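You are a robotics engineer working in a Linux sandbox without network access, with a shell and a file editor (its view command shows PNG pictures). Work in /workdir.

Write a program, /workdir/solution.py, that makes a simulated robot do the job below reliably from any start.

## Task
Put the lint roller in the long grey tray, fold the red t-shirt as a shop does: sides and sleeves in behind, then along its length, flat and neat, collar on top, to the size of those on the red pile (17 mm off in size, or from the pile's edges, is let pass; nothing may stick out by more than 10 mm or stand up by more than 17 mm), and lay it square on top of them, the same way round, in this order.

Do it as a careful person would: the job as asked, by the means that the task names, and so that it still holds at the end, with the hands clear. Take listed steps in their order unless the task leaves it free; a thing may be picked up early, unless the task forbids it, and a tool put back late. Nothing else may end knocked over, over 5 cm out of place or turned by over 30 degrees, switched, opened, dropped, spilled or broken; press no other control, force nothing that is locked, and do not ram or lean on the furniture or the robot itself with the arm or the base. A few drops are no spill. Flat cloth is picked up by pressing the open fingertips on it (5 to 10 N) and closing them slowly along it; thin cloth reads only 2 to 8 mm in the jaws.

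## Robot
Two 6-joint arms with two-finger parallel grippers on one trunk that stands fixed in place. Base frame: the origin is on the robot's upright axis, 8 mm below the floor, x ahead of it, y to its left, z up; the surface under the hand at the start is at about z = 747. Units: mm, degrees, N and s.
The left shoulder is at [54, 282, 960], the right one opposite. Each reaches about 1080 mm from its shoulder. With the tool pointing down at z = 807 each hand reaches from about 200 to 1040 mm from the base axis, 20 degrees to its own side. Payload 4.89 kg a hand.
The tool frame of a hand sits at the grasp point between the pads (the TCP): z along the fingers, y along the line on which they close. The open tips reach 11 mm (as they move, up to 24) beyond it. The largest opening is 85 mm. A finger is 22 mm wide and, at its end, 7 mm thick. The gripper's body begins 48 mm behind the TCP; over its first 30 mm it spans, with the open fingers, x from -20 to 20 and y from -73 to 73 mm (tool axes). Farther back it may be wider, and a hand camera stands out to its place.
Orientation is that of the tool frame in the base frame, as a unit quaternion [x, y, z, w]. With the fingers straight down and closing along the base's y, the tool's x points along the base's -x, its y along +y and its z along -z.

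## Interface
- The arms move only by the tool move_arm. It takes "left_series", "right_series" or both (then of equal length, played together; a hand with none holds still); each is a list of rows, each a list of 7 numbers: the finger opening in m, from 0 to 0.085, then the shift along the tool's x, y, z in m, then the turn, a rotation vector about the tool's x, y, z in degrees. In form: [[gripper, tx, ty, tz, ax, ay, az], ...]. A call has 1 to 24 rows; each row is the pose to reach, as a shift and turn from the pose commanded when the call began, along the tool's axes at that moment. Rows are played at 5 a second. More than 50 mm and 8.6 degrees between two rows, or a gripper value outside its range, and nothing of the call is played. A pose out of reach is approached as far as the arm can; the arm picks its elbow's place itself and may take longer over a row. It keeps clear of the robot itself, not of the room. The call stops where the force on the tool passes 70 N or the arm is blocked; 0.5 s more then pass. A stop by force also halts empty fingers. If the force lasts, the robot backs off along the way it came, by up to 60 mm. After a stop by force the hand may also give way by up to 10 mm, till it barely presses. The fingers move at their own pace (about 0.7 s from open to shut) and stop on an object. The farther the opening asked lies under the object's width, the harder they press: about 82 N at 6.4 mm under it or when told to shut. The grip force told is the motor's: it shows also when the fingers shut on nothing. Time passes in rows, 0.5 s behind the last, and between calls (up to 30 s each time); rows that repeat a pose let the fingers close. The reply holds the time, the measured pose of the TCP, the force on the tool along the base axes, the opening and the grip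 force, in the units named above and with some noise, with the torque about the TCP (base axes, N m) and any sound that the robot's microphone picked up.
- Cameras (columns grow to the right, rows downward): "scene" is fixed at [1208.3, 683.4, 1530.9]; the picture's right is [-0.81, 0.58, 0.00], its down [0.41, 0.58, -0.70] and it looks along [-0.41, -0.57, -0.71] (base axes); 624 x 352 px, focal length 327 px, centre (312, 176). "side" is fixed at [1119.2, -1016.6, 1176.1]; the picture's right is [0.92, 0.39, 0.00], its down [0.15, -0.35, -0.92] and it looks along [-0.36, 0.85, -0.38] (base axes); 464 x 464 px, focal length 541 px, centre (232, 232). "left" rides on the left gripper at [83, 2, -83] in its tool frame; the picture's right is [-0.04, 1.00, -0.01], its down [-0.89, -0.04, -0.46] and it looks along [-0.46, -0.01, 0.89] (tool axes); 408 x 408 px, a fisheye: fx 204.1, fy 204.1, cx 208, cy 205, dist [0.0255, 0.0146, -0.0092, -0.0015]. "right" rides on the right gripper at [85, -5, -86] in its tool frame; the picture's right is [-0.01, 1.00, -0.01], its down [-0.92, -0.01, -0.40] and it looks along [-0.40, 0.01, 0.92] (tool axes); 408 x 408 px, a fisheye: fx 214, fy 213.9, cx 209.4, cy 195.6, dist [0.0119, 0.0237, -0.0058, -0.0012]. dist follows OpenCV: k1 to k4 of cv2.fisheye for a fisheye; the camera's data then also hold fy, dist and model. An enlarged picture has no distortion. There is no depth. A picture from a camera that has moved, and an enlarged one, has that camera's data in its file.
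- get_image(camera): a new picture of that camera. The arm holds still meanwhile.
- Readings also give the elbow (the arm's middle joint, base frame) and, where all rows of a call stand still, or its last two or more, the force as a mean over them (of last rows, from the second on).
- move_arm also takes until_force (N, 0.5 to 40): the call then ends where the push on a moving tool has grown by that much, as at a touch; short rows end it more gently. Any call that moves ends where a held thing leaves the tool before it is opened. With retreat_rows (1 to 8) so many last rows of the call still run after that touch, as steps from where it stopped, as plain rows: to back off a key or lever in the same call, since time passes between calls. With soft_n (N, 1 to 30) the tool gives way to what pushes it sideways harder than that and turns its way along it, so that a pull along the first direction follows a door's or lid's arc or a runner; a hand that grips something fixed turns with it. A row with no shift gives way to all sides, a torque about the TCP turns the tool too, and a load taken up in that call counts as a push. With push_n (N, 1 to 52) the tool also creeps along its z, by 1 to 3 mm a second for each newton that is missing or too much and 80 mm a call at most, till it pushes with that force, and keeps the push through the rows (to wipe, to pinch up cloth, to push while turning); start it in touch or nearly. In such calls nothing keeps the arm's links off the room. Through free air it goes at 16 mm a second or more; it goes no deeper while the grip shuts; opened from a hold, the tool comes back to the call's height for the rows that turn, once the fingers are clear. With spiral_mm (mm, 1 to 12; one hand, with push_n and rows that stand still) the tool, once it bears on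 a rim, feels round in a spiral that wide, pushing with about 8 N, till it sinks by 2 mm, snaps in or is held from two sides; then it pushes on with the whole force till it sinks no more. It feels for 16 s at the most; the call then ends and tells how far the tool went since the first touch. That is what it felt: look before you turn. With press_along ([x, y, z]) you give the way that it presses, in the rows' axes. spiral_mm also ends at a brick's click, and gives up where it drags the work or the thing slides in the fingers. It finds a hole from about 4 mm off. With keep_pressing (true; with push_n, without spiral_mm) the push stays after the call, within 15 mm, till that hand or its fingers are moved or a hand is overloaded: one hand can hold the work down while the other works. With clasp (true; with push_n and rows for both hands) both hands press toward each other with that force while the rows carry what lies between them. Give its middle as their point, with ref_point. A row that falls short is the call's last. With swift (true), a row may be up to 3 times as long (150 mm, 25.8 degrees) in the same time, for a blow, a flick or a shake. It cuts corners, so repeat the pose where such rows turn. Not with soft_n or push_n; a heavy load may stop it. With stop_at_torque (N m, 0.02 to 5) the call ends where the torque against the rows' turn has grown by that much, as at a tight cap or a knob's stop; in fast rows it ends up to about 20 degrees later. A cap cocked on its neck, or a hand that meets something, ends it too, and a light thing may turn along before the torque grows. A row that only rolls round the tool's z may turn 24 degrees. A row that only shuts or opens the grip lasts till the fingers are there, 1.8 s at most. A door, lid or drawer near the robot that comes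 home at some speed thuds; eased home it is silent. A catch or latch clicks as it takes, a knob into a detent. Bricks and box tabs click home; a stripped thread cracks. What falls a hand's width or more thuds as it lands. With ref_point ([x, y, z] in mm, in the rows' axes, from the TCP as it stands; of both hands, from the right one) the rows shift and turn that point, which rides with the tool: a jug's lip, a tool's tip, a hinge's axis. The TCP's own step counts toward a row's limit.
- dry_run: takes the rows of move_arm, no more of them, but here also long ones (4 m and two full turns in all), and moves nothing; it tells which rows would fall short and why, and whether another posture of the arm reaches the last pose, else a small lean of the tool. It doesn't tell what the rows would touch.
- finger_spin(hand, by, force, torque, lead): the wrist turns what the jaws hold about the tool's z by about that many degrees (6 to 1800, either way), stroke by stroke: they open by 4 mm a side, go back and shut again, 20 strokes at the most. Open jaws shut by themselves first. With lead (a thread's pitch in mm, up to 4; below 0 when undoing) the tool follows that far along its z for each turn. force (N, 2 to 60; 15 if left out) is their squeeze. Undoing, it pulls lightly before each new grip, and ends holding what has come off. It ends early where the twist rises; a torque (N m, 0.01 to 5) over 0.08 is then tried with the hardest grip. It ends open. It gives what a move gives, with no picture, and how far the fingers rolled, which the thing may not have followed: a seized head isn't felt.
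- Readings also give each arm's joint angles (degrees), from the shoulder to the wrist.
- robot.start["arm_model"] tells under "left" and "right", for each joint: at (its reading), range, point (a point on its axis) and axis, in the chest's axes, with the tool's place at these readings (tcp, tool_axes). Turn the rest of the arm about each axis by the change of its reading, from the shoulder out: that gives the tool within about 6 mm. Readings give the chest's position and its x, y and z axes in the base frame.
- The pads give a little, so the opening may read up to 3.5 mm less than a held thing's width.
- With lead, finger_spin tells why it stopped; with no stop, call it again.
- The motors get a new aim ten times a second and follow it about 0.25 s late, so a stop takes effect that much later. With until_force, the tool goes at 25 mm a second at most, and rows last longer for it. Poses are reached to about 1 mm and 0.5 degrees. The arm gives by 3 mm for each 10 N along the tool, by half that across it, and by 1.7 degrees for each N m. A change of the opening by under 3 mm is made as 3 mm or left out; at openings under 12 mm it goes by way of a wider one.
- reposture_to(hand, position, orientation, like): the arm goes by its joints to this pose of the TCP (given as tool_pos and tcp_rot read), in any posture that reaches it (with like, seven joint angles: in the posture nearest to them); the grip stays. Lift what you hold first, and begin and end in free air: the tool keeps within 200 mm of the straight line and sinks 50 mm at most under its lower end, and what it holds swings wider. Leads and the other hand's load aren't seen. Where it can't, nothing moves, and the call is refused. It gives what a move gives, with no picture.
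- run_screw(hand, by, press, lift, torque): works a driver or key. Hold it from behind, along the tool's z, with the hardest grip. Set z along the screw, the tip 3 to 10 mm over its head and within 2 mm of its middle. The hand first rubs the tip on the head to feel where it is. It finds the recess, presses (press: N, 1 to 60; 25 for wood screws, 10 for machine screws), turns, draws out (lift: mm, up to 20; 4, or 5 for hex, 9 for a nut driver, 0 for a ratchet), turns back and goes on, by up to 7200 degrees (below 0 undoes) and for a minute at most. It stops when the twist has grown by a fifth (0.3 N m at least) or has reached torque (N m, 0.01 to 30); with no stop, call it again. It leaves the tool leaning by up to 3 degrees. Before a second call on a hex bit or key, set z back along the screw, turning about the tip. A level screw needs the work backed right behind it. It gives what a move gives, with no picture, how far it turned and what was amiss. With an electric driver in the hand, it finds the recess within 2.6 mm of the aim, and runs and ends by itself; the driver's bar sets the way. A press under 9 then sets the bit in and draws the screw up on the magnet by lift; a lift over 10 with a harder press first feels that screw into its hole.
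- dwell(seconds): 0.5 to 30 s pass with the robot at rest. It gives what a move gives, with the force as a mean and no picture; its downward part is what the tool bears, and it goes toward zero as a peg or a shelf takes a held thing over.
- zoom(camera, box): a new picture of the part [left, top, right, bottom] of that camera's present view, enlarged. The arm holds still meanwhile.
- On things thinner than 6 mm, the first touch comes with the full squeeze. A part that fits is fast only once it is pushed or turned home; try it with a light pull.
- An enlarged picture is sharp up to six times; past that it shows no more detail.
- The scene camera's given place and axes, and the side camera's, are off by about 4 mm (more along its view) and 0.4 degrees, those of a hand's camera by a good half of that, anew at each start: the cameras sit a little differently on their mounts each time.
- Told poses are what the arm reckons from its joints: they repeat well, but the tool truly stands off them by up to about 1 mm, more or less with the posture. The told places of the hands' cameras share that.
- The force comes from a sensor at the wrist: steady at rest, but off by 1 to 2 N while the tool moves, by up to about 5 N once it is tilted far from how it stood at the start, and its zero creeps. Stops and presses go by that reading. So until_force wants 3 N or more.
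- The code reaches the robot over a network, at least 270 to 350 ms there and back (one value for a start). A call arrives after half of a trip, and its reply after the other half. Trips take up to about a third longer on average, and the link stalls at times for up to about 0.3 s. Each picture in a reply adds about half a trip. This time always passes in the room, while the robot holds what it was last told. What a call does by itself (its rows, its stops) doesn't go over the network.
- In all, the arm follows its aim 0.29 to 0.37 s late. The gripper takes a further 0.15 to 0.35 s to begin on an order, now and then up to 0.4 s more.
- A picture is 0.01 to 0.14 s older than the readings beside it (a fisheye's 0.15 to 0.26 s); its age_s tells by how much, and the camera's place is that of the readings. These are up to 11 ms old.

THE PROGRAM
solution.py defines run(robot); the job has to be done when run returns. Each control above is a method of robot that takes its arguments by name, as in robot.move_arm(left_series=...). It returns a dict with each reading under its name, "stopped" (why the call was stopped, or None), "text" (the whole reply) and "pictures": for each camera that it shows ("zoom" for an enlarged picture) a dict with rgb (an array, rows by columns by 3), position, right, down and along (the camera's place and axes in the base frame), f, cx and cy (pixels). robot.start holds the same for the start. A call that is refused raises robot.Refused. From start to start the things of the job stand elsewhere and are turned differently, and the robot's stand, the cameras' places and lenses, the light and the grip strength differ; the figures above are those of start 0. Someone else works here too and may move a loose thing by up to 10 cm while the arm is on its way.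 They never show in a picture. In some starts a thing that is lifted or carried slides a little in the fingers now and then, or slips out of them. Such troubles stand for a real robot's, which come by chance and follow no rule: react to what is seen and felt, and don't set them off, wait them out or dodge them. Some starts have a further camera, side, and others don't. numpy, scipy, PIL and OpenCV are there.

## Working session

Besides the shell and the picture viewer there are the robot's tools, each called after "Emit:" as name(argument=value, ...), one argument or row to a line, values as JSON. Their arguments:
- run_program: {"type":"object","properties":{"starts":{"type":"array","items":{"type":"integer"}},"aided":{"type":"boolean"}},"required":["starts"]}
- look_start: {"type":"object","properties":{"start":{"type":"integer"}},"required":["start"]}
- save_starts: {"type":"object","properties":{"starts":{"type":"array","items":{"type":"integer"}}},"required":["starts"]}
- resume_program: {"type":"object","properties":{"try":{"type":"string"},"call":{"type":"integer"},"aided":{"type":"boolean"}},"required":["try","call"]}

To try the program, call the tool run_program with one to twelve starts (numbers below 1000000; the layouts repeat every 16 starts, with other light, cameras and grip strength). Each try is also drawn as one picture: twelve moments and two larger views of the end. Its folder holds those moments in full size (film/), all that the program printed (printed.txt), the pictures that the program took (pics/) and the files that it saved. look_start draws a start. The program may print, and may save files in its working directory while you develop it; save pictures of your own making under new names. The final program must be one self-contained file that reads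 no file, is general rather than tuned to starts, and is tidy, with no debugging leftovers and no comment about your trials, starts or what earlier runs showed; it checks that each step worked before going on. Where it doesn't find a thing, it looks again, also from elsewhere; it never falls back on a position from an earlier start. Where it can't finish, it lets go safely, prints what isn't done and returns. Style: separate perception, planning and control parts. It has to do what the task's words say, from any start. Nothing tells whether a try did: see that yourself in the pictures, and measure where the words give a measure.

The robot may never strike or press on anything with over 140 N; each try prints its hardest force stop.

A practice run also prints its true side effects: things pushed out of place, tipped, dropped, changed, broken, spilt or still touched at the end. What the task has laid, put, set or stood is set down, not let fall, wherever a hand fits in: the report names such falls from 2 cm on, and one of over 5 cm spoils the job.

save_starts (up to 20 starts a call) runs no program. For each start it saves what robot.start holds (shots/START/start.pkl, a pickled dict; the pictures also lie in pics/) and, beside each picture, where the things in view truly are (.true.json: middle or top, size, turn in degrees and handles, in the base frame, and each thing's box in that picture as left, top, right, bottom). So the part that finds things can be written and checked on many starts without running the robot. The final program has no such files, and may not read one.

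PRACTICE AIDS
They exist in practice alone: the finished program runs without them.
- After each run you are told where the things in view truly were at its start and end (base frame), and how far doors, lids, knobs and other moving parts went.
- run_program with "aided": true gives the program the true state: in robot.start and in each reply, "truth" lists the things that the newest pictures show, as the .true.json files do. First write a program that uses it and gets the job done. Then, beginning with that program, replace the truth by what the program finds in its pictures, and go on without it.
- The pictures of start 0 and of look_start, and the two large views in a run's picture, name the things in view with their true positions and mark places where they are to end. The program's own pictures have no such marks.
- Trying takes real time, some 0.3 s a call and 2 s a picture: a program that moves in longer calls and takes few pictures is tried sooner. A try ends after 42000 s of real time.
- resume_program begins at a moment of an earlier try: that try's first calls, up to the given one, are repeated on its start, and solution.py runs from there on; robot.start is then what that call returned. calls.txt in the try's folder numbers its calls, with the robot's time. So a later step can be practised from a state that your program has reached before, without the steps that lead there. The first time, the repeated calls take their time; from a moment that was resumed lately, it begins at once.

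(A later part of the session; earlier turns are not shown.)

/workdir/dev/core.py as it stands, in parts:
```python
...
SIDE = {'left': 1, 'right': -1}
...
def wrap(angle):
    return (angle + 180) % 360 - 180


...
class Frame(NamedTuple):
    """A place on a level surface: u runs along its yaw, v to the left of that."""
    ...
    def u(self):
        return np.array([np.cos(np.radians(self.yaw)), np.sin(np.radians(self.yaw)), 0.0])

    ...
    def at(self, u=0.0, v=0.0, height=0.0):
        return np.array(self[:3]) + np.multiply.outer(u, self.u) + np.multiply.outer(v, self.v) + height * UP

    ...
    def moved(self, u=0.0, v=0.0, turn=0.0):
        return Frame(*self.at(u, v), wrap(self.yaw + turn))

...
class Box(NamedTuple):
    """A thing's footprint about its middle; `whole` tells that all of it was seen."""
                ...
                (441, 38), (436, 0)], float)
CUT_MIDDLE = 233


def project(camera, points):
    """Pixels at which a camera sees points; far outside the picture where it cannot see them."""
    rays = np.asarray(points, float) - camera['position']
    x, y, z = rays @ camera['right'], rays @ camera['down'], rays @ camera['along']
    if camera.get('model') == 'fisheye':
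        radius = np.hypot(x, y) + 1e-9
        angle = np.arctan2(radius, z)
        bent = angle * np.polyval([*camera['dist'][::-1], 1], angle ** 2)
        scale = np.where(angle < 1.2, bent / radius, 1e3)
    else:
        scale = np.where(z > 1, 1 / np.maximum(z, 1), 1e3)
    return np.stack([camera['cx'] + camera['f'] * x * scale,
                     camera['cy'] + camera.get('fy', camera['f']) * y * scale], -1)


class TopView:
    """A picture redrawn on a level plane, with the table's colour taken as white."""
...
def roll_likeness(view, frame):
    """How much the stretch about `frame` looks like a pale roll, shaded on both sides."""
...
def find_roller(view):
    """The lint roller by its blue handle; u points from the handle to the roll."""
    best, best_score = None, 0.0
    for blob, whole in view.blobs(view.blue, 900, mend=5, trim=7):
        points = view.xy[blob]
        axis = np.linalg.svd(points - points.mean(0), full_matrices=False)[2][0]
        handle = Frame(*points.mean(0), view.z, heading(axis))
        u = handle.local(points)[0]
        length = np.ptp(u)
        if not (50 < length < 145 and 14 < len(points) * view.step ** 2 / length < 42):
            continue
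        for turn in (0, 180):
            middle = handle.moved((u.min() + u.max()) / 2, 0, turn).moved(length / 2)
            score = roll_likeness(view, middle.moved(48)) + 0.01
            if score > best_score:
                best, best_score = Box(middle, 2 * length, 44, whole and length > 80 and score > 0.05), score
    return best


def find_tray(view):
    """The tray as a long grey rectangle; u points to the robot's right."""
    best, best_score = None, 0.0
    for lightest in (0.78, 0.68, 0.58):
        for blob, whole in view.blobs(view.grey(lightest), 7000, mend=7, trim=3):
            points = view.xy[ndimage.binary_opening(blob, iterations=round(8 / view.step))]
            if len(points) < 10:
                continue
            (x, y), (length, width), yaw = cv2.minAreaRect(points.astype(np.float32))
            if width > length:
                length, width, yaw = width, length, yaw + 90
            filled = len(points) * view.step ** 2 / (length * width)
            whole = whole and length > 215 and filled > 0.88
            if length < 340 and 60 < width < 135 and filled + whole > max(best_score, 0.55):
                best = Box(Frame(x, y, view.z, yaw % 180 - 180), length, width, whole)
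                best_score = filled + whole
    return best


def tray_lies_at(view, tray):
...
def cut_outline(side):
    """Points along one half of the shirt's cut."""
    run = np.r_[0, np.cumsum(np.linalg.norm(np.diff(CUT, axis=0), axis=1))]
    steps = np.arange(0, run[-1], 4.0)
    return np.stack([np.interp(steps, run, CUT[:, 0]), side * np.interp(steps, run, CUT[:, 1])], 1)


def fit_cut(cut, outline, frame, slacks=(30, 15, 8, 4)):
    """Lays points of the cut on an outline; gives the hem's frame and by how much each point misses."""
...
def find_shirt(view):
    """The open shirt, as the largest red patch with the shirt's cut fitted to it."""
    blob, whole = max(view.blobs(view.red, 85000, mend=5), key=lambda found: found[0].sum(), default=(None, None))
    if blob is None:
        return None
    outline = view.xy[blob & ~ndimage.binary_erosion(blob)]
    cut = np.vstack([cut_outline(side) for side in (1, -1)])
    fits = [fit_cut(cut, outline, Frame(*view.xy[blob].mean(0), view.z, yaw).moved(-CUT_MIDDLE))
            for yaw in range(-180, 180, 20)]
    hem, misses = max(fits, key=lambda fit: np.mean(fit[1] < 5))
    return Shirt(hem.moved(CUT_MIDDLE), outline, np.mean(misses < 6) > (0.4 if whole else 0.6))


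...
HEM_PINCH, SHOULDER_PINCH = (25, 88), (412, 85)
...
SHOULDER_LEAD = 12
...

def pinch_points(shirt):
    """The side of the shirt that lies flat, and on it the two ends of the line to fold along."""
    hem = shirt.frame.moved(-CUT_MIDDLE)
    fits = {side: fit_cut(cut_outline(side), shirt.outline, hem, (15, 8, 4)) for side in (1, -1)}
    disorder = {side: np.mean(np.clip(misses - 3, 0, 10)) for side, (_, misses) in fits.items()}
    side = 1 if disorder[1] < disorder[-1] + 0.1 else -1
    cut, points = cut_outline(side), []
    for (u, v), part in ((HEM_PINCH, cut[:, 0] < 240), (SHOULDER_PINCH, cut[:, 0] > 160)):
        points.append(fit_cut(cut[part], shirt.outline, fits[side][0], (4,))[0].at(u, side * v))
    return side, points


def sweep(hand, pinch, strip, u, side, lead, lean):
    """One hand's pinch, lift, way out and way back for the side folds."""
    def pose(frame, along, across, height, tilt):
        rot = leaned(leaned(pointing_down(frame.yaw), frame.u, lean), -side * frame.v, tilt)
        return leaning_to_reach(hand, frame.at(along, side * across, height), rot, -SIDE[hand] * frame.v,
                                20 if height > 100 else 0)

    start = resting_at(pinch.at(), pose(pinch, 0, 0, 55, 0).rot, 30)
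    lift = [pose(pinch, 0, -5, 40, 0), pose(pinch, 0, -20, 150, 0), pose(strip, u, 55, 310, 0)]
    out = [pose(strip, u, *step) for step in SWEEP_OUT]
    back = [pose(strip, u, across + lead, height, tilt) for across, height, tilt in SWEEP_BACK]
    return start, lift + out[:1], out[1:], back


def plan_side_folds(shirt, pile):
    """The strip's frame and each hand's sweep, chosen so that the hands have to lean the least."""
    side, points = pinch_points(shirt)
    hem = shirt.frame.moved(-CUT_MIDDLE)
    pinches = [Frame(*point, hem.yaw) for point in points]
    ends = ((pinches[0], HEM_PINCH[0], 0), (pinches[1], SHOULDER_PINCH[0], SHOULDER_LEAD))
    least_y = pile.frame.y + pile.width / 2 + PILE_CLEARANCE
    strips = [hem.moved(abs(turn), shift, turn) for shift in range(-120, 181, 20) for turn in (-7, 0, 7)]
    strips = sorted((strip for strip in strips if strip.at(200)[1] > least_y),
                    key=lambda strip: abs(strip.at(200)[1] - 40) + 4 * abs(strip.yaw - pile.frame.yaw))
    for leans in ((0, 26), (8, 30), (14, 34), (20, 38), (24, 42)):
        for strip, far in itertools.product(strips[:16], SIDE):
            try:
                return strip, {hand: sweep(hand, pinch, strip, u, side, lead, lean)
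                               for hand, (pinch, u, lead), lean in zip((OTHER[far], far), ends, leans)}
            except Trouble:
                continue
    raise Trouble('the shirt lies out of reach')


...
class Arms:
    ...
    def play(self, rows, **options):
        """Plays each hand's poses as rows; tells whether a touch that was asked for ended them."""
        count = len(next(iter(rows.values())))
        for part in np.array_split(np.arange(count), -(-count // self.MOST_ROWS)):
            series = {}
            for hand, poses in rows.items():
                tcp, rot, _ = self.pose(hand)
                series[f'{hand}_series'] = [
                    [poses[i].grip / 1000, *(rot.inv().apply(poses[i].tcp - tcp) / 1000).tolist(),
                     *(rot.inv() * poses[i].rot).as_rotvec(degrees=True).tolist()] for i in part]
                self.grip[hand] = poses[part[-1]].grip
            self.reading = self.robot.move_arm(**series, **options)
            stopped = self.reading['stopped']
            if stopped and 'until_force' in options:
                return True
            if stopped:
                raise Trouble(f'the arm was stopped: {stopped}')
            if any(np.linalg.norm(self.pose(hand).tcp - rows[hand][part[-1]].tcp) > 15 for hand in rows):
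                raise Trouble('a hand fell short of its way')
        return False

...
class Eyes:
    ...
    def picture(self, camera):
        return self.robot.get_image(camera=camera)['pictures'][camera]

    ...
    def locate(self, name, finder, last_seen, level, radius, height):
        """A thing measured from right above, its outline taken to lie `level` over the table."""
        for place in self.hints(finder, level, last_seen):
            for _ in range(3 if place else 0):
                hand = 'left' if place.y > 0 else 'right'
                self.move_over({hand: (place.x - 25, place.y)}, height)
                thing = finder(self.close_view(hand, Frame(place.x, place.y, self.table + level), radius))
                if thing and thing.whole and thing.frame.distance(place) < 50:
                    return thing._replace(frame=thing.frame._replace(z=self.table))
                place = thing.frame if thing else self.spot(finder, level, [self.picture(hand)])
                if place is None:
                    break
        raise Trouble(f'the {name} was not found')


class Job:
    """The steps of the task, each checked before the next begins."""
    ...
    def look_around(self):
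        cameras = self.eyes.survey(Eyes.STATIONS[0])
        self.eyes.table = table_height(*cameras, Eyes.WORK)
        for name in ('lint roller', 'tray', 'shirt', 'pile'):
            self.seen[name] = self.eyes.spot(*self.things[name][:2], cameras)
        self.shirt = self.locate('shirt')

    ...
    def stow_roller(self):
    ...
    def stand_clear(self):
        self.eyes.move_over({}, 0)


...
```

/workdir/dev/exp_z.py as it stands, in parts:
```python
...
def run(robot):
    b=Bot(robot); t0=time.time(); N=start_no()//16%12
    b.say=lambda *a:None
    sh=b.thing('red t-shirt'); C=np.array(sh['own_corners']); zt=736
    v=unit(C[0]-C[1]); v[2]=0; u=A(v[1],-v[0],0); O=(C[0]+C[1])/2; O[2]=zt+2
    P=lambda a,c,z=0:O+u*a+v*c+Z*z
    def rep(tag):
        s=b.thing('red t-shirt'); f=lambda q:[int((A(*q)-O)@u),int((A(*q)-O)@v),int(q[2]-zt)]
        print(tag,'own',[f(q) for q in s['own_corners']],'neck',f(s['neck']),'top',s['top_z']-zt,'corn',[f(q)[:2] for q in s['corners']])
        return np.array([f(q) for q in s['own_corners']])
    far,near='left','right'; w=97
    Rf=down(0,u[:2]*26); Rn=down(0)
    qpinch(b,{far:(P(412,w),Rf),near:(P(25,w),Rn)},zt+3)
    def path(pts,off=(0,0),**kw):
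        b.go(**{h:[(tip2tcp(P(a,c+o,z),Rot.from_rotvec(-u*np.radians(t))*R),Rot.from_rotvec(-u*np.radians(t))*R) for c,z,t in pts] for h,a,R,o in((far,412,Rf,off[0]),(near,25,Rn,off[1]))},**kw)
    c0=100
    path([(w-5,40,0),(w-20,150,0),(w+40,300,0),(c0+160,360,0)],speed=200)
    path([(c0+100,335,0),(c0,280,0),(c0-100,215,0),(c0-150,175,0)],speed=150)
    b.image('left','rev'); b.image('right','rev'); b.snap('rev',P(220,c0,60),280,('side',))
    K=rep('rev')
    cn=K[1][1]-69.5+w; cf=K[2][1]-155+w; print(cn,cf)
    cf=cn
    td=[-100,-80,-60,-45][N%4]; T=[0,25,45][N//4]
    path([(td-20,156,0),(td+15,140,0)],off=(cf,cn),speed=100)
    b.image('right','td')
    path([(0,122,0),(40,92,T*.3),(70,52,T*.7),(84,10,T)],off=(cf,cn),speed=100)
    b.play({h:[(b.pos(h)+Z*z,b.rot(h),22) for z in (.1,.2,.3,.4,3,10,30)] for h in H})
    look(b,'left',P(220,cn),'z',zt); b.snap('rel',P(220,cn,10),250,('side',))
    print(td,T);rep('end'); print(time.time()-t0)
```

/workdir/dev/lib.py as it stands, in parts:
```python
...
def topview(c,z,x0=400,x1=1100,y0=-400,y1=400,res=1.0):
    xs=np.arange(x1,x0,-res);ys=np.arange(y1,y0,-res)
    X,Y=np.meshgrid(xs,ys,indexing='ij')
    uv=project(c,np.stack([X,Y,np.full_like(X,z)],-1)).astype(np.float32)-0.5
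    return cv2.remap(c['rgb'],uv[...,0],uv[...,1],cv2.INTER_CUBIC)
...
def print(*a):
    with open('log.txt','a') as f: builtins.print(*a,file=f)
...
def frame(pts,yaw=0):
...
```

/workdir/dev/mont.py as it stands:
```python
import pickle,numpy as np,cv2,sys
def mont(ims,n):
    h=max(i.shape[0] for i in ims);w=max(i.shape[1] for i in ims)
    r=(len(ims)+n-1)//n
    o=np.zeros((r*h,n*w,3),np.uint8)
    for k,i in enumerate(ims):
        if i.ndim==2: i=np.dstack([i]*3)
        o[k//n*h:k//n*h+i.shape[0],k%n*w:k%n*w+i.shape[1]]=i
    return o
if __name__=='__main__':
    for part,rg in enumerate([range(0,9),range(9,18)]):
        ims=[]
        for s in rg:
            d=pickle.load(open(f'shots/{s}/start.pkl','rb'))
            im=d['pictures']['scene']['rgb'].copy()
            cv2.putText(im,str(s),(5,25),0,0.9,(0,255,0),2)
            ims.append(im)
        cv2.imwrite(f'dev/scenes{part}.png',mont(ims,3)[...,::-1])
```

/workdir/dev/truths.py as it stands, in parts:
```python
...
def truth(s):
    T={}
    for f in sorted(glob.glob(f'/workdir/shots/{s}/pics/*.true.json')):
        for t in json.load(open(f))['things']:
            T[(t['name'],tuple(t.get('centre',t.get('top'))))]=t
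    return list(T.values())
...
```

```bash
        self.carry_roller(hand, [handle_pose(place, reverse, 5 + CARRY_HEIGHT, 0)])
        self.arms.feel_down(hand, CARRY_HEIGHT + 10)
        self.arms.set_grip(hand, 45)
        self.arms.follow({hand: [self.arms.pose(hand).shifted(60 * UP)]}, 150)
        self.seen['lint roller'] = place

    def roller_to_tray(self, hand, origin, tray, reverse):
        """Brings the roller in past the pile; takes it back to `origin` if the tray has been moved."""
        place = tray.frame.moved(turn=180 * reverse)._replace(z=self.table)
        gate = Frame(min(place.x, 900), place.y - 280 * SIDE[hand], self.table, place.yaw)
        halfway = Frame(*(origin.at() + gate.at()) / 2, 180 * reverse)
        way = [handle_pose(frame, reverse, 5 + CARRY_HEIGHT, 0) for frame in (halfway, gate, place)]
        self.carry_roller(hand, way)
        if not tray_lies_at(TopView(self.eyes.picture(hand), tray.frame._replace(z=self.table + 22), 220, 140), tray):
            self.carry_roller(hand, way[1::-1])
            self.lay_roller(hand, origin, reverse)
            return False
        self.lay_roller(hand, place, reverse)
        return True

    # The shirt

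    def take_cloth(self, poses, least_gap, press):
        """Pinches cloth with both hands, pressing deeper each time that one gets too little."""
        for attempt in range(3):
            self.arms.travel({hand: pose.shifted(50 * UP) for hand, pose in poses.items()}, self.table + 70)
            if min(self.arms.pinch(poses, press + attempt).values()) > least_gap:
                return
            self.arms.let_go(poses, next(iter(poses.values())).grip)
        raise Trouble('the fingers did not get hold of the cloth')

    def carry_cloth(self, ways, speed):
        self.arms.follow(ways, speed)
        if min(self.arms.gap(hand) for hand in ways) < 0.8:
            raise Slipped('the cloth slipped out of the fingers')

    def fold_sides(self):
        """Lifts the shirt by one fold line and lays it down to and fro, so that both sides end behind."""
        self.pile = self.locate('pile')
        shirt = self.locate('shirt')
        place, plans = plan_side_folds(shirt._replace(frame=shirt.frame._replace(z=self.table + 2)), self.pile)
        self.take_cloth(stage(plans, 0), 1.5, 0.5)
        for index, speed in ((1, 220), (2, 150), (3, 110)):
            self.carry_cloth(stage(plans, index), speed)
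        self.arms.let_go(SIDE, 22)
        self.seen['strip'] = place.moved(220)
        self.strip = self.locate('strip')

    def fold_length(self):
        """Lifts the strip by its waist and lays it down toward the robot, the hem's half underneath."""
        plans = plan_length_fold(self.strip._replace(frame=self.strip.frame._replace(z=self.table + 2)))
        self.take_cloth(stage(plans, 0), 3, 1)
        for index, speed in ((1, 150), (2, 130)):
            self.carry_cloth(stage(plans, index), speed)
        self.arms.let_go(SIDE, 30)
        self.seen['folded shirt'] = self.strip.frame
        self.packet = self.locate('folded shirt')

    def measure_pile(self):
        pile = self.locate('pile')
        hand = 'left' if pile.frame.y > 0 else 'right'
        self.arms.travel({hand: tips_at(pile.frame.at(height=85), pointing_down(0), 40)}, self.table + 110)
        top = self.arms.feel_down(hand, 70)
        if top is None:
            raise Trouble('the top of the pile was not felt')
        self.pile = pile._replace(frame=pile.frame._replace(z=top))

    def stack(self):
        """Carries the folded shirt by both side edges and lays it on the pile."""
        self.measure_pile()
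        self.eyes.move_over({}, 0)
        plans = plan_carry(self.packet, self.pile)
        self.take_cloth(stage(plans, 0), 4, 0)
        for index, speed in ((1, 120), (2, 200), (3, 70)):
            self.carry_cloth(stage(plans, index), speed)
        self.arms.let_go(SIDE, 30)

    def stand_clear(self):
        self.eyes.move_over({}, 0)


def run(robot):
    job = Job(robot)
    job.look_around()
    job.stow_roller()
    job.fold_sides()
    job.fold_length()
    job.stack()
    job.stand_clear()
E
cat > dev/t_perc.py <<'E'
import sys,pickle,time; sys.path.insert(0,'/workdir/dev')
from core import *
np.set_printoptions(precision=1,suppress=True)
for s in [195,198,200,201,202,204,207,197,192,203]:
    D=pickle.load(open(f'/workdir/runs/009_start{s}/D.pkl','rb')); zt=D['zt']; t0=time.time()
    cams=[D['s_left'],D['s_right']]
    z=table_height(*cams,Eyes.WORK); t1=time.time()
    T=lambda k,n:[t for t in D[k][2] if t['name']==n][0]
    e=Eyes(None,None); e.table=zt
    out=[f'{s} dz {z-zt:.0f} ({t1-t0:.1f}s)']
    fp=lambda view: find_folded(view,(180,300),(640,-1000))
    for k,n,f,lv,r,dy in (('roller','lint roller',find_roller,24,170,90),('tray','long grey tray',find_tray,22,185,0),('pile','folded red t-shirt',fp,52,160,90)):
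        t=T(k,n); p=t['centre']; h=e.spot(f,lv,cams); o=f(TopView(D[k][1],Frame(p[0],p[1],zt+lv),r,r))
        out.append(f"{k} spot {h.distance(p) if h else -1:.0f} "+(f"d{np.array(o.frame[:2])-p[:2]} yaw {wrap(o.frame.yaw-t['yaw']-dy):.1f} L{o.length-max(t['size']):.0f} W{o.width:.0f} {int(o.whole)}" if o else 'None'))
        if k=='pile': pile=o
    sh=find_shirt(TopView(D['shirt'][0],Frame(*T('shirt','red t-shirt')['centre'][:2],zt+3),330,330))
    h=e.spot(find_shirt,3,cams); t1=time.time()
    hem=sh.frame.moved(-CUT_MIDDLE)
    dis=[round(np.mean(np.clip(fit_cut(cut_outline(sd),sh.outline,hem,(15,8,4))[1]-3,0,10)),2) for sd in (1,-1)]
    strip,pl=plan_side_folds(sh,pile)
    print(*out,sep=' | '); print('     shirt spot',round(h.distance(sh.frame)),np.array(hem),sh.whole,dis,'strip',np.array(strip),[(h,round(np.degrees(np.arccos(-p[0].rot.as_matrix()[2,2])))) for h,p in pl.items()],'%.1fs'%(time.time()-t1))
E
python3 dev/t_perc.py
```

```text
195 dz 3 (0.3s) | roller spot 5 d[ 4.5 -4. ] yaw -0.3 L14 W44 1 | tray spot 3 d[0.5 0.6] yaw 0.9 L3 W101 1 | pile spot 2 d[-2.  1.] yaw 1.5 L-9 W180 1
     shirt spot 1 [527.8  58.2 734.    6.9] True [np.float64(0.71), np.float64(3.66)] strip [532.6  18.5 734.    6.9] [('right', 0), ('left', 26)] 0.0s
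198 dz -2 (0.3s) | roller spot 10 d[11.8  1.3] yaw -0.4 L16 W44 1 | tray spot 17 d[ 9.4 -0.1] yaw 1.0 L3 W112 1 | pile spot 4 d[ 2.4 -1.2] yaw 1.6 L-11 W178 1
     shirt spot 1 [529.9  27.5 736.    4.3] True [np.float64(0.11), np.float64(4.21)] strip [535.3  48.  736.   -2.7] [('right', 0), ('left', 26)] 0.0s
200 dz 3 (0.3s) | roller spot 5 d[7.1 1.4] yaw 0.1 L19 W44 1 | tray spot 3 d[-0.1  1.8] yaw 0.1 L3 W96 1 | pile spot 2 d[ 0.7 -0.2] yaw 0.8 L-13 W176 1
     shirt spot 2 [540.4   4.3 747.    8.6] True [np.float64(2.97), np.float64(0.15)] strip [553.3 -34.2 747.    1.6] [('left', 14), ('right', 34)] 0.5s
201 dz 0 (0.3s) | roller spot 5 d[ 2.  -3.6] yaw 0.2 L11 W44 1 | tray spot 3 d[ 1.5 -0.6] yaw 0.5 L3 W106 1 | pile spot 0 d[-1.7  0.8] yaw 1.6 L-11 W178 1
     shirt spot 4 [526.6  -3.9 741.   -0.9] True [np.float64(3.37), np.float64(1.67)] strip [526.3 -23.9 741.   -0.9] [('left', 0), ('right', 26)] 0.2s
202 dz 9 (0.3s) | roller spot 13 d[11.6  1.1] yaw 0.0 L17 W44 1 | tray spot 4 d[4.8 3.4] yaw 0.4 L4 W105 1 | pile spot 3 d[0.7 3. ] yaw 0.7 L-9 W179 1
     shirt spot 1 [545.8  55.4 739.   -3.1] True [np.float64(2.48), np.float64(0.11)] strip [542.5  -4.5 739.   -3.1] [('left', 14), ('right', 34)] 0.5s
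204 dz -3 (0.3s) | roller spot 122 d[-1.9  4.3] yaw -0.9 L13 W44 1 | tray spot 5 d[-1.3 -0.6] yaw 0.3 L-2 W92 1 | pile spot 2 d[-2.5 -0.5] yaw 1.4 L-12 W177 1
     shirt spot 18 [524.1  -3.2 746.    9.2] False [np.float64(3.27), np.float64(1.21)] strip [534.2 -21.8 746.    2.2] [('left', 8), ('right', 30)] 0.3s
207 dz -1 (0.3s) | roller spot 4 d[-3.3  2.9] yaw -0.3 L19 W44 1 | tray spot 2 d[2.7 0.5] yaw 0.6 L2 W104 1 | pile spot 0 d[-0.8  0.9] yaw 0.7 L-10 W179 1
     shirt spot 5 [555.4 -39.1 750.    0.7] True [np.float64(0.59), np.float64(0.23)] strip [562.1 -19.  750.   -6.3] [('left', 14), ('right', 34)] 0.5s
197 dz 0 (0.3s) | roller spot 11 d[ 8.4 -7. ] yaw -0.9 L14 W44 1 | tray spot 4 d[ 3.1 -3.8] yaw 0.1 L3 W108 1 | pile spot 3 d[-0.6 -0.4] yaw 0.9 L-10 W179 1
     shirt spot 3 [541.8 -72.9 733.   -1.2] True [np.float64(0.03), np.float64(0.06)] strip [544.2  47.1 733.   -1.2] [('right', 0), ('left', 26)] 0.0s
192 dz 1 (0.3s) | roller spot 6 d[ 5.7 -3.7] yaw -0.4 L20 W44 1 | tray spot 2 d[1.2 1.6] yaw -0.2 L5 W103 1 | pile spot 2 d[-2.4  2.5] yaw 0.8 L-9 W180 1
     shirt spot 2 [548.  -28.3 750.    1. ] True [np.float64(2.65), np.float64(0.62)] strip [548.  -28.3 750.    1. ] [('left', 14), ('right', 34)] 0.5s
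203 dz -1 (0.3s) | roller spot 13 d[ 8.5 -1.1] yaw 0.3 L21 W44 1 | tray spot 5 d[-0.5 -0.9] yaw -0.0 L1 W105 1 | pile spot 3 d[ 1.8 -2.5] yaw 1.8 L-17 W181 0
     shirt spot 6 [558.2 -64.5 745.    2.7] True [np.float64(2.56), np.float64(2.77)] strip [557.7  95.6 745.   -4.3] [('right', 0), ('left', 26)] 0.1s
```

```bash
cd /workdir; python3 - <<'E'
import re
s=open('dev/core.py').read()
s=s.replace("""            middle = handle.moved((u.min() + u.max()) / 2, 0, turn).moved(length / 2)
            score = roll_likeness(view, middle.moved(48)) + 0.01
            if score > best_score:
                best, best_score = Box(middle, 2 * length, 44, whole and length > 80 and score > 0.05), score
""","""            middle = handle.moved((u.min() + u.max()) / 2, 0, turn).moved((length / HANDLE_SHARE - length) / 2)
            score = roll_likeness(view, middle.moved(56)) + 0.01
            if score > best_score:
                best = Box(middle, length / HANDLE_SHARE, width, whole and length > 85 and score > 0.05)
                best_score = score
""").replace("""        if not (50 < length < 145 and 14 < len(points) * view.step ** 2 / length < 42):""","""        width = len(points) * view.step ** 2 / length
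        if not (50 < length < 155 and 14 < width < 45):""").replace("CUT_MIDDLE = 233\n","CUT_MIDDLE = 233\nHANDLE_SHARE = 0.54     # of the lint roller's length\n")
s=s.replace("for lightest in (0.78, 0.68, 0.58):","for lightest in (0.5, 0.58, 0.66, 0.74, 0.82):").replace("""                best_score = filled + whole
""","""                best_score = filled + whole
        if best and best.whole:
            break
""").replace("np.mean(misses < 6) > (0.4 if whole else 0.6)","np.mean(misses < 10) > (0.4 if whole else 0.7)")
open('dev/core.py','w').write(s)
E
cat > /tmp/v.py <<'E'
import sys,pickle,time; sys.path.insert(0,'/workdir/dev')
from core import *
from lib import topview
from mont import mont
ims=[]
for s in [201,204,200,207]:
    D=pickle.load(open(f'/workdir/runs/009_start{s}/D.pkl','rb')); zt=D['zt']
    T=lambda k,n:[t for t in D[k][2] if t['name']==n][0]
    p=T('shirt','red t-shirt')['centre']; r=300
    sh=find_shirt(TopView(D['shirt'][0],Frame(*p[:2],zt+3),330,330))
    i=topview(D['shirt'][0],zt+3,p[0]-r,p[0]+r,p[1]-r,p[1]+r,1.5)[...,::-1].copy()
    px=lambda q:(int((p[1]+r-q[1])/1.5),int((p[0]+r-q[0])/1.5))
    side,pts=pinch_points(sh); f,_=fit_cut(cut_outline(side),sh.outline,sh.frame.moved(-CUT_MIDDLE),(15,8,4))
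    for q in f.at(*cut_outline(side).T): cv2.circle(i,px(q),0,(0,255,0))
    for q in pts: cv2.circle(i,px(q),4,(255,255,0),1)
    ims.append(i); print(s,side,np.linalg.norm(pts[0]-pts[1]))
for s in [201,204,200,207]:
    D=pickle.load(open(f'/workdir/runs/009_start{s}/D.pkl','rb')); zt=D['zt']
    T=lambda k,n:[t for t in D[k][2] if t['name']==n][0]
    t=T('pile','folded red t-shirt'); p=t['centre']; r=140
    i=topview(D['pile'][1],zt+48,p[0]-r,p[0]+r,p[1]-r,p[1]+r,.7)[...,::-1].copy()
    px=lambda q:(int((p[1]+r-q[1])/.7),int((p[0]+r-q[0])/.7))
    f=Frame(*p,t['yaw']+90)
    cv2.polylines(i,[np.array([px(f.at(a*114.5,b*94.5)) for a,b in((1,1),(1,-1),(-1,-1),(-1,1))])],1,(0,255,0))
    ims.append(i[:400,:400])
cv2.imwrite('/tmp/a.png',mont(ims,4))
E
python3 /tmp/v.py; python3 dev/t_perc.py | grep roller | cut -d'|' -f2,3
```

```text
201 -1 383.77100059216417
204 -1 379.23269842843615
200 -1 386.0142683731861
207 -1 384.1934918247528
 roller spot 12 d[-2.8 -0.1] yaw -0.3 L-2 W24 1 | tray spot 3 d[-0.   0.7] yaw 0.7 L-0 W96 1 
 roller spot 3 d[3.9 1.7] yaw -0.4 L0 W24 1 | tray spot 6 d[ 8.7 -0. ] yaw 0.3 L1 W107 1 
 roller spot 3 d[-0.5 -1.3] yaw 0.1 L2 W24 1 | tray spot 3 d[ 0.5 -0.1] yaw -0.1 L-3 W94 1 
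 roller spot 9 d[7.5 2.4] yaw 0.2 L-5 W24 1 | tray spot 3 d[ 1.9 -0.8] yaw 0.4 L-1 W101 1 
 roller spot 5 d[ 4.2 -2.2] yaw 0.0 L0 W24 1 | tray spot 4 d[5.2 3.4] yaw 0.3 L3 W103 1 
 roller spot 112 d[ 1.5 -3. ] yaw -0.9 L-3 W23 1 | tray spot 5 d[-1.5 -0.6] yaw 0.2 L-4 W90 1 
 roller spot 6 d[5.3 2.6] yaw -0.3 L2 W26 1 | tray spot 2 d[3.  0.6] yaw 0.5 L1 W103 1 
 roller spot 4 d[ 1.4 -3.2] yaw -0.9 L-2 W23 1 | tray spot 4 d[ 2.  -3.5] yaw -0.1 L1 W101 1 
 roller spot 4 d[1.4 4.2] yaw -0.4 L2 W27 1 | tray spot 2 d[2.  1.6] yaw -0.4 L2 W99 1 
 roller spot 5 d[0.9 2.3] yaw 0.3 L4 W25 1 | tray spot 5 d[-1.1 -0.5] yaw -0.4 L-1 W101 1 
```

View /tmp/a.png

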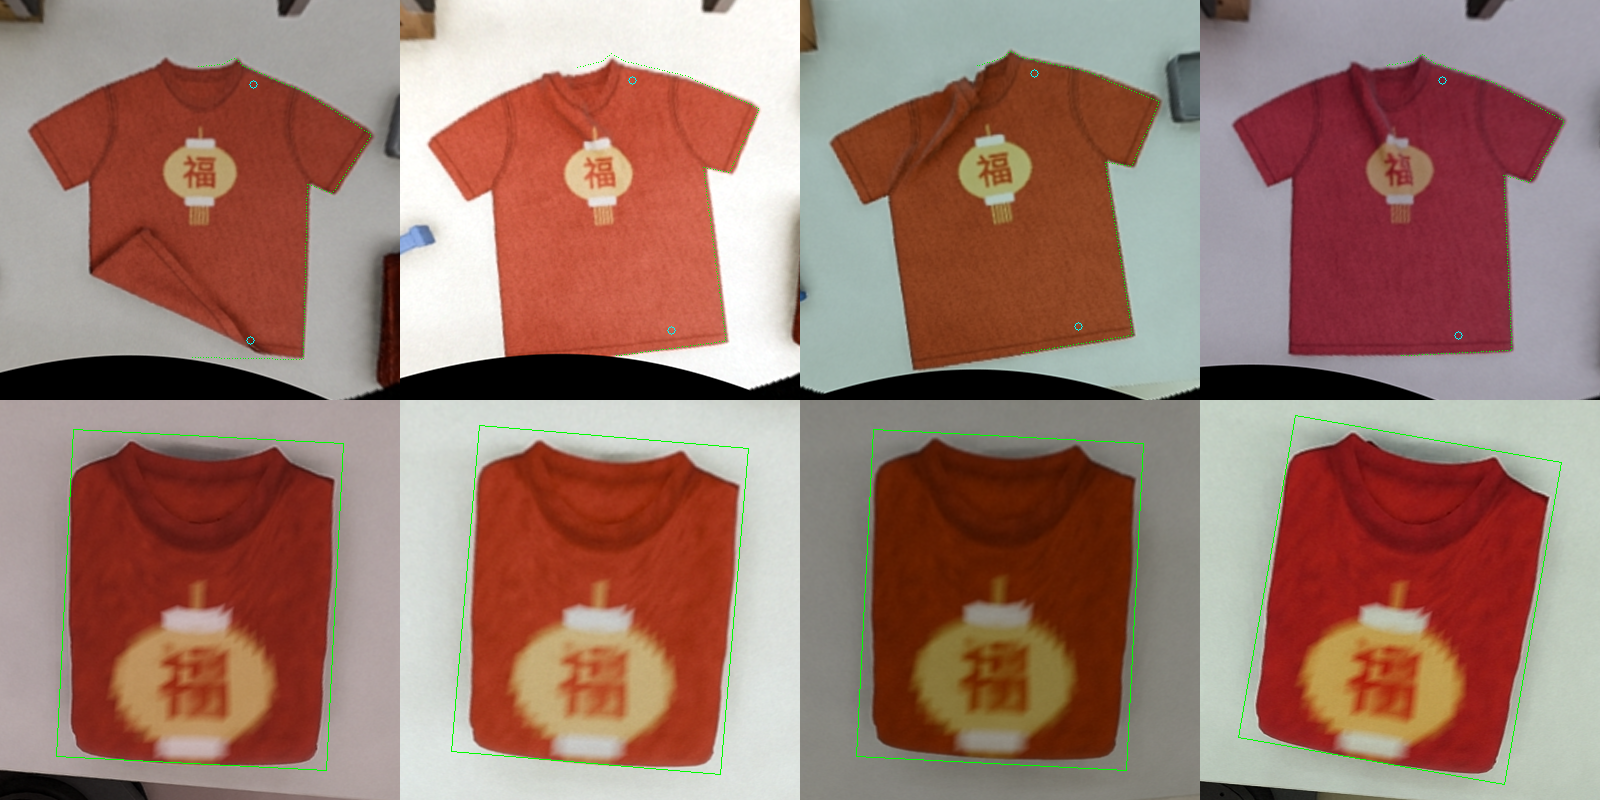

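```bash
cd /workdir; python3 - <<'E'
s=open('dev/core.py').read()
a=s.index("def pinch_points"); b=s.index("def sweep")
s=s[:a]+'''def pinch_points(shirt):
    """The side of the shirt that lies flat, and the two places to pinch on its fold line with their u."""
    hem = shirt.frame.moved(-CUT_MIDDLE)
    fits = {side: fit_cut(cut_outline(side), shirt.outline, hem, (15, 8, 4)) for side in (1, -1)}
    disorder = {side: np.mean(np.clip(misses - 3, 0, 10)) for side, (_, misses) in fits.items()}
    side = 1 if disorder[1] < disorder[-1] + 0.1 else -1
    (hem, misses), cut = fits[side], cut_outline(side)
    hem_upturned = misses[(cut[:, 0] == 0) & (abs(cut[:, 1]) > 55)].max() > 9
    near = (HEM_PINCH[0] + 45 * hem_upturned, HEM_PINCH[1])
    pinches = []
    for (u, v), part in ((near, cut[:, 0] < 240), (SHOULDER_PINCH, cut[:, 0] > 160)):
        local, _ = fit_cut(cut[part], shirt.outline, hem, (6, 4))
        pinches.append((Frame(*local.at(u, side * v), hem.yaw), u))
    return side, pinches


'''+s[b:]
s=s.replace('''    side, points = pinch_points(shirt)
    hem = shirt.frame.moved(-CUT_MIDDLE)
    pinches = [Frame(*point, hem.yaw) for point in points]
    ends = ((pinches[0], HEM_PINCH[0], 0), (pinches[1], SHOULDER_PINCH[0], SHOULDER_LEAD))
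''','''    side, pinches = pinch_points(shirt)
    hem = shirt.frame.moved(-CUT_MIDDLE)
    ends = ((*pinches[0], 0), (*pinches[1], SHOULDER_LEAD))
''').replace("(place.x - 25, place.y)","(place.x - 0.14 * radius, place.y)")
open('dev/core.py','w').write(s)
E
cat > dev/wrap.py <<'E'
"""development harness: logs calls, truth and pictures"""
import os,time,pickle,traceback,numpy as np,cv2
import core
from core import *
T0=time.time()
def log(*a):
    with open('log.txt','a') as f: print(*a,file=f)
def start_no(): return int(os.getcwd().split('start')[-1].split('_')[0])
def r(x,n=0): 
    x=np.round(np.array(x,float),n); return (x.astype(int) if n==0 else x).tolist()
class Proxy:
    def __init__(s,robot):
        s.robot=robot; s.start=robot.start; s.Refused=robot.Refused; s.truth={}; s.n=0; s.lastpic=None; s.note(robot.start)
    def note(s,rep):
        for t in sorted(rep.get('truth') or [],key=lambda t:t.get('centre',[0,0,0])[2]): s.truth[t['name']]=t
    def __getattr__(s,name):
        f=getattr(s.robot,name)
        def call(**kw):
            rep=f(**kw); s.note(rep); s.n+=1
            for k,c in (rep.get('pictures') or {}).items():
                s.lastpic=c; pickle.dump((c,dict(s.truth)),open(f'c{s.n:03d}_{kw.get("camera")}_{k}.pkl','wb'))
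            if name=='move_arm':
                with open('moves.txt','a') as o:
                    print(s.n,f"[{rep['t']:.0f}] rt{time.time()-T0:.0f}",*[f"{h[0]}:{r(rep[h+'_tool_pos'],1)} g{rep[h+'_finger_gap']} F{rep[h+'_ft_force']}" for h in SIDE if h+'_series' in kw],rep['stopped'] or '',*[(k,rep[k]) for k in rep if 'short' in k or 'sound' in k or 'heard' in k],file=o)
            return rep
        return call
def rect(c,frame,hl,hw,step=1.):
    u,v=np.meshgrid(np.arange(hl,-hl,-step),np.arange(hw,-hw,-step),indexing='ij')
    return cv2.remap(c['rgb'],project(c,frame.at(u,v)).astype(np.float32)-.5,None,cv2.INTER_CUBIC)[...,::-1]
class Dev(Job):
    def __init__(s,robot):
        s.p=Proxy(robot); Job.__init__(s,s.p); s.k=0
        pinch=s.arms.pinch
        def p2(*a,**k):
            g=pinch(*a,**k); log(' pinch',g); return g
        s.arms.pinch=p2
    def locate(s,name):
        t=Job.locate(s,name); s.k+=1
        tn={'tray':'long grey tray','shirt':'red t-shirt','pile':'folded red t-shirt','lint roller':'lint roller'}.get(name)
        tr=s.p.truth.get(tn)
        log(f"[{s.arms.reading['t']:.0f}] #{s.p.n} rt{time.time()-T0:.0f}",name,r(t.frame,1),*([r(t.length),r(t.width)] if name!='shirt' else []),*(['true',tr['centre'],tr.get('yaw')] if tr else []))
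        if name in('strip','folded shirt','stack'):
            log('   widths',r(t.widths[::3]),'out',r(t.sticks_out)); s.rep(name,t.frame)
        if name not in('pile',): cv2.imwrite(f"t{s.k:02d}_{name.split()[0]}.png",rect(s.p.lastpic,Frame(t.frame.x,t.frame.y,s.table+s.things[name][1]),s.things[name][2]-20,min(s.things[name][2]-20,150 if name=='strip' else 999)))
        return t
    def rep(s,tag,frame):
        t=s.p.truth.get('red t-shirt')
        if not t: return
        f=lambda q:r([*frame.local(q),q[2]-frame.z])
        log('  ',tag,'own',[f(q) for q in t['own_corners']],'neck',f(t['neck']),'mid',f(t['centre']),'top',r(t['top_z']-frame.z),'corn',[f(q)[:2] for q in t['corners']])
    def snap(s,name,p,rad=170,cams=('side','scene'),n=1):
        for cam in [c for c in cams if c in s.p.start['pictures']][:n]:
            c=s.p.start['pictures'][cam]; h,w=c['rgb'].shape[:2]
            u=project(c,p); k=rad*c['f']/np.linalg.norm(np.array(p)-c['position']); kv=k*h/w
            if w>h: k*=1.3;kv*=1.3
            k=min(k,w/2);kv=min(kv,h/2); u=np.clip(u,[k,kv],[w-k,h-kv])
            q=s.p.zoom(camera=cam,box=[int(u[0]-k),int(u[1]-kv),int(u[0]+k),int(u[1]+kv)])
            cv2.imwrite(f'v_{name}_{cam}.png',q['pictures']['zoom']['rgb'][...,::-1])
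def guarded(f):
    def run(robot):
        try: f(robot)
        except Exception: log(traceback.format_exc()); print('EXC')
    return run
E
cat > solution.py <<'E'
import sys; sys.path.insert(0,'/workdir/dev')
from wrap import *
@guarded
def run(robot):
    j=Dev(robot); j.look_around(); log('table seen',j.table); j.stow_roller(); log('table felt',j.table); j.stand_clear()
E
```

```text
(no output)
```

Emit:
run_program(
  starts=[208,209,212,213],
  aided=true,
)

```text
start 208: the program ran to its end; ended at 83 s after 43 calls; force stops 0; side effects: none; picture: runs/010_start208/film.png
truly, at the start (base frame, mm): lint roller middle [896.0, 390.0, 771.0], turned -151.0 degrees; roller tray top [903.0, -479.0, 751.0], turned -93.0 degrees; red t-shirt middle [781.0, -27.0, 750.0], its own corners (two of the hem, then the upper outer ends) [[545.0, 134.0, 749.0], [554.0, -199.0, 750.0], [902.0, -276.0, 750.0], [889.0, 229.0, 750.0]], the middle of its top edge [984.0, -21.0, 749.0], 100% lying open; folded red t-shirt middle [673.0, -428.0, 799.0], turned -92.0 degrees; folded red t-shirt middle [672.0, -429.0, 778.0], turned -91.0 degrees; folded red t-shirt middle [678.0, -437.0, 757.0], turned -94.0 degrees; long grey tray middle [903.0, -479.0, 760.0], turned -93.0 degrees
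truly, at the end (base frame, mm): lint roller middle [906.0, -481.0, 774.0], turned 178.0 degrees; roller tray top [903.0, -479.0, 751.0], turned -93.0 degrees; red t-shirt middle [781.0, -27.0, 750.0], its own corners (two of the hem, then the upper outer ends) [[545.0, 134.0, 749.0], [554.0, -199.0, 750.0], [902.0, -276.0, 750.0], [889.0, 229.0, 750.0]], the middle of its top edge [984.0, -21.0, 749.0], 100% lying open; folded red t-shirt middle [673.0, -428.0, 799.0], turned -92.0 degrees; folded red t-shirt middle [672.0, -429.0, 778.0], turned -91.0 degrees; folded red t-shirt middle [678.0, -437.0, 757.0], turned -94.0 degrees; long grey tray middle [903.0, -479.0, 760.0], turned -93.0 degrees

start 209: the program ran to its end; ended at 23 s after 12 calls; force stops 0; side effects: none; picture: runs/010_start209/film.png
truly, at the start (base frame, mm): lint roller middle [579.0, 355.0, 758.0], turned -37.0 degrees; roller tray top [939.0, -402.0, 740.0], turned -91.0 degrees; red t-shirt middle [759.0, 0.0, 739.0], its own corners (two of the hem, then the upper outer ends) [[502.0, 122.0, 738.0], [561.0, -205.0, 739.0], [917.0, -228.0, 739.0], [827.0, 268.0, 739.0]], the middle of its top edge [959.0, 36.0, 738.0], 100% lying open; folded red t-shirt middle [675.0, -421.0, 788.0], turned -80.0 degrees; folded red t-shirt middle [676.0, -416.0, 767.0], turned -79.0 degrees; folded red t-shirt middle [683.0, -423.0, 746.0], turned -82.0 degrees
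truly, at the end (base frame, mm): lint roller middle [579.0, 355.0, 758.0], turned -37.0 degrees; roller tray top [939.0, -402.0, 740.0], turned -91.0 degrees; red t-shirt middle [759.0, 0.0, 739.0], its own corners (two of the hem, then the upper outer ends) [[502.0, 122.0, 738.0], [561.0, -205.0, 739.0], [917.0, -228.0, 739.0], [827.0, 268.0, 739.0]], the middle of its top edge [959.0, 36.0, 738.0], 100% lying open
EXC

start 212: the program ran to its end; ended at 310 s after 139 calls; force stops 0; side effects: tee roller is still touched; picture: runs/010_start212/film.png
truly, at the start (base frame, mm): lint roller middle [738.0, 365.0, 757.0], turned 130.0 degrees; roller tray top [848.0, -448.0, 739.0], turned -102.0 degrees; red t-shirt middle [759.0, -25.0, 738.0], its own corners (two of the hem, then the upper outer ends) [[535.0, 152.0, 737.0], [519.0, -180.0, 738.0], [861.0, -283.0, 738.0], [885.0, 222.0, 738.0]], the middle of its top edge [961.0, -35.0, 737.0], 100% lying open; folded red t-shirt middle [589.0, -410.0, 787.0], turned -100.0 degrees; folded red t-shirt middle [587.0, -412.0, 766.0], turned -99.0 degrees; folded red t-shirt middle [592.0, -421.0, 745.0], turned -102.0 degrees; long grey tray middle [848.0, -448.0, 748.0], turned -102.0 degrees
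truly, at the end (base frame, mm): lint roller middle [785.0, -55.0, 802.0], turned -132.0 degrees; roller tray top [848.0, -448.0, 739.0], turned -102.0 degrees; red t-shirt middle [759.0, -25.0, 738.0], its own corners (two of the hem, then the upper outer ends) [[535.0, 152.0, 737.0], [519.0, -180.0, 738.0], [861.0, -283.0, 738.0], [885.0, 222.0, 738.0]], the middle of its top edge [961.0, -35.0, 737.0], 100% lying open; folded red t-shirt middle [589.0, -410.0, 787.0], turned -100.0 degrees; folded red t-shirt middle [587.0, -412.0, 766.0], turned -99.0 degrees; folded red t-shirt middle [592.0, -421.0, 745.0], turned -102.0 degrees; long grey tray middle [848.0, -448.0, 748.0], turned -102.0 degrees
EXC

start 213: the program ran to its end; ended at 80 s after 43 calls; force stops 0; side effects: none; picture: runs/010_start213/film.png
truly, at the start (base frame, mm): lint roller middle [746.0, 235.0, 751.0], turned -117.0 degrees; roller tray top [874.0, -539.0, 734.0], turned -101.0 degrees; red t-shirt middle [773.0, -73.0, 733.0], its own corners (two of the hem, then the upper outer ends) [[543.0, 96.0, 732.0], [539.0, -237.0, 733.0], [885.0, -327.0, 733.0], [890.0, 178.0, 733.0]], the middle of its top edge [975.0, -75.0, 732.0], 100% lying open; folded red t-shirt middle [614.0, -381.0, 782.0], turned -94.0 degrees; folded red t-shirt middle [616.0, -379.0, 761.0], turned -93.0 degrees; folded red t-shirt middle [619.0, -387.0, 740.0], turned -95.0 degrees
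truly, at the end (base frame, mm): lint roller middle [876.0, -543.0, 755.0], turned 168.0 degrees; roller tray top [874.0, -539.0, 734.0], turned -101.0 degrees; red t-shirt middle [773.0, -73.0, 733.0], its own corners (two of the hem, then the upper outer ends) [[543.0, 96.0, 732.0], [539.0, -237.0, 733.0], [885.0, -327.0, 733.0], [890.0, 178.0, 733.0]], the middle of its top edge [975.0, -75.0, 732.0], 100% lying open; folded red t-shirt middle [614.0, -381.0, 782.0], turned -94.0 degrees; folded red t-shirt middle [616.0, -379.0, 761.0], turned -93.0 degrees; folded red t-shirt middle [619.0, -387.0, 740.0], turned -95.0 degrees; long grey tray middle [874.0, -539.0, 742.0], turned -101.0 degrees
```

```bash
cd /workdir; for d in runs/010_*; do echo == $d; cut -c1-170 $d/log.txt; done
```

```text
== runs/010_start208
[7] #5 rt10 shirt [784.1, -26.0, 745.0, 1.7] true [781.0, -27.0, 750.0] None
table seen 745.0
[12] #8 rt17 tray [905.7, -480.1, 745.0, -92.7] 265 98 true [903.0, -479.0, 760.0] -93.0
[17] #11 rt22 lint roller [896.3, 395.7, 745.0, -61.3] 223 26 true [896.0, 390.0, 771.0] -151.0
[42] #25 rt53 lint roller [670.0, 193.6, 747.5, 1.3] 219 25 true [671.0, 189.0, 771.0] -89.0
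[79] #42 rt96 lint roller [907.1, -479.2, 747.5, -92.7] 232 29 true [906.0, -481.0, 774.0] 178.0
table felt 747.5217314044006
== runs/010_start209
[6] #5 rt10 shirt [762.1, -4.1, 733.0, 10.4] true [759.0, 0.0, 739.0] None
table seen 733.0
[11] #8 rt16 tray [943.7, -405.0, 733.0, -91.0] 261 91 true [939.0, -402.0, 749.0] -91.0
[16] #11 rt22 lint roller [579.7, 354.5, 733.0, 53.1] 205 23 true [579.0, 355.0, 758.0] -37.0
Traceback (most recent call last):
  File "/workdir/dev/wrap.py", line 61, in run
    try: f(robot)
         ~^^^^^^^
  File "solution.py", line 5, in run
    j=Dev(robot); j.look_around(); log('table seen',j.table); j.stow_roller(); log('table felt',j.table); j.stand_clear()
                                                              ~~~~~~~~~~~~~^^
  File "/workdir/dev/core.py", line 727, in stow_roller
    if not self.pick_roller(hand, roller.frame, reverse):
           ~~~~~~~~~~~~~~~~^^^^^^^^^^^^^^^^^^^^^^^^^^^^^
  File "/workdir/dev/core.py", line 742, in pick_roller
    arms.travel({hand: handle_pose(roller, reverse, 70, OPEN), OTHER[hand]: parked(OTHER[hand], self.table)},
    ~~~~~~~~~~~^^^^^^^^^^^^^^^^^^^^^^^^^^^^^^^^^^^^^^^^^^^^^^^^^^^^^^^^^^^^^^^^^^^^^^^^^^^^^^^^^^^^^^^^^^^^^^
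  File "/workdir/dev/core.py", line 584, in travel
    self.follow(ways)
    ~~~~~~~~~~~^^^^^^
  File "/workdir/dev/core.py", line 570, in follow
    return self.play(rows, **options)
           ~~~~~~~~~^^^^^^^^^^^^^^^^^
  File "/workdir/dev/core.py", line 554, in play
    raise Trouble('a hand fell short of its way')
core.Trouble: a hand fell short of its way

== runs/010_start212
[7] #5 rt10 shirt [759.9, -27.0, 732.0, -2.5] true [759.0, -25.0, 738.0] None
table seen 732.0
[12] #8 rt17 tray [852.0, -452.2, 732.0, -102.1] 255 96 true [848.0, -448.0, 748.0] -102.0
[16] #11 rt22 lint roller [737.3, 365.8, 732.0, -140.0] 208 25 true [738.0, 365.0, 757.0] 130.0
[45] #25 rt58 lint roller [597.1, 268.9, 735.6, 86.8] 204 25 true [600.0, 272.0, 757.0] -3.0
[91] #43 rt111 tray [851.9, -452.5, 735.6, -102.1] 252 95 true [848.0, -448.0, 748.0] -102.0
[95] #46 rt115 lint roller [593.5, 267.4, 735.6, 86.7] 204 25 true [596.0, 271.0, 757.0] -3.0
[141] #64 rt169 tray [851.9, -452.2, 735.6, -102.1] 252 95 true [848.0, -448.0, 748.0] -102.0
[145] #67 rt173 lint roller [588.7, 267.0, 735.6, 86.8] 204 25 true [591.0, 271.0, 757.0] -3.0
[190] #85 rt225 tray [852.1, -452.1, 735.6, -102.2] 252 95 true [848.0, -448.0, 748.0] -102.0
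[194] #88 rt229 lint roller [584.2, 268.4, 735.6, 86.9] 205 25 true [587.0, 272.0, 757.0] -3.0
[238] #106 rt282 tray [851.8, -452.5, 735.6, -102.1] 252 95 true [848.0, -448.0, 748.0] -102.0
[242] #109 rt287 lint roller [580.4, 268.6, 735.6, 87.0] 205 25 true [583.0, 272.0, 757.0] -3.0
[286] #127 rt339 tray [852.0, -452.2, 735.6, -102.1] 252 95 true [848.0, -448.0, 748.0] -102.0
[290] #130 rt343 lint roller [576.5, 268.6, 735.6, 87.3] 205 25 true [579.0, 272.0, 757.0] -2.0
Traceback (most recent call last):
  File "/workdir/dev/wrap.py", line 61, in run
    try: f(robot)
         ~^^^^^^^
  File "solution.py", line 5, in run
    j=Dev(robot); j.look_around(); log('table seen',j.table); j.stow_roller(); log('table felt',j.table); j.stand_clear()
                                                              ~~~~~~~~~~~~~^^
  File "/workdir/dev/core.py", line 731, in stow_roller
    elif not self.roller_to_tray(hand, roller.frame, tray, reverse):
             ~~~~~~~~~~~~~~~~~~~^^^^^^^^^^^^^^^^^^^^^^^^^^^^^^^^^^^
  File "/workdir/dev/core.py", line 784, in roller_to_tray
    self.carry_roller(hand, way)
    ~~~~~~~~~~~~~~~~~^^^^^^^^^^^
  File "/workdir/dev/core.py", line 764, in carry_roller
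    self.arms.follow({hand: way}, speed)
    ~~~~~~~~~~~~~~~~^^^^^^^^^^^^^^^^^^^^
  File "/workdir/dev/core.py", line 570, in follow
    return self.play(rows, **options)
           ~~~~~~~~~^^^^^^^^^^^^^^^^^
  File "/workdir/dev/core.py", line 547, in play
    self.reading = self.robot.move_arm(**series, **options)
                   ~~~~~~~~~~~~~~~~~~~^^^^^^^^^^^^^^^^^^^^^
  File "/workdir/dev/wrap.py", line 19, in call
    rep=f(**kw); s.note(rep); s.n+=1
Refused: row 1 steps farther than a row can; nothing moved

== runs/010_start213
[6] #5 rt10 shirt [771.0, -71.1, 730.0, -0.6] true [773.0, -73.0, 733.0] None
table seen 730.0
[11] #8 rt16 tray [876.9, -539.8, 730.0, -101.6] 261 99 true [874.0, -539.0, 742.0] -101.0
[16] #11 rt21 lint roller [746.2, 239.6, 730.0, -27.3] 198 23 true [746.0, 235.0, 751.0] -117.0
[38] #25 rt49 lint roller [663.7, 152.8, 730.3, -1.2] 197 23 true [664.0, 149.0, 751.0] -91.0
[75] #42 rt91 lint roller [876.8, -539.3, 730.3, -102.1] 207 28 true [876.0, -543.0, 755.0] 168.0
table felt 730.3217314044006
```

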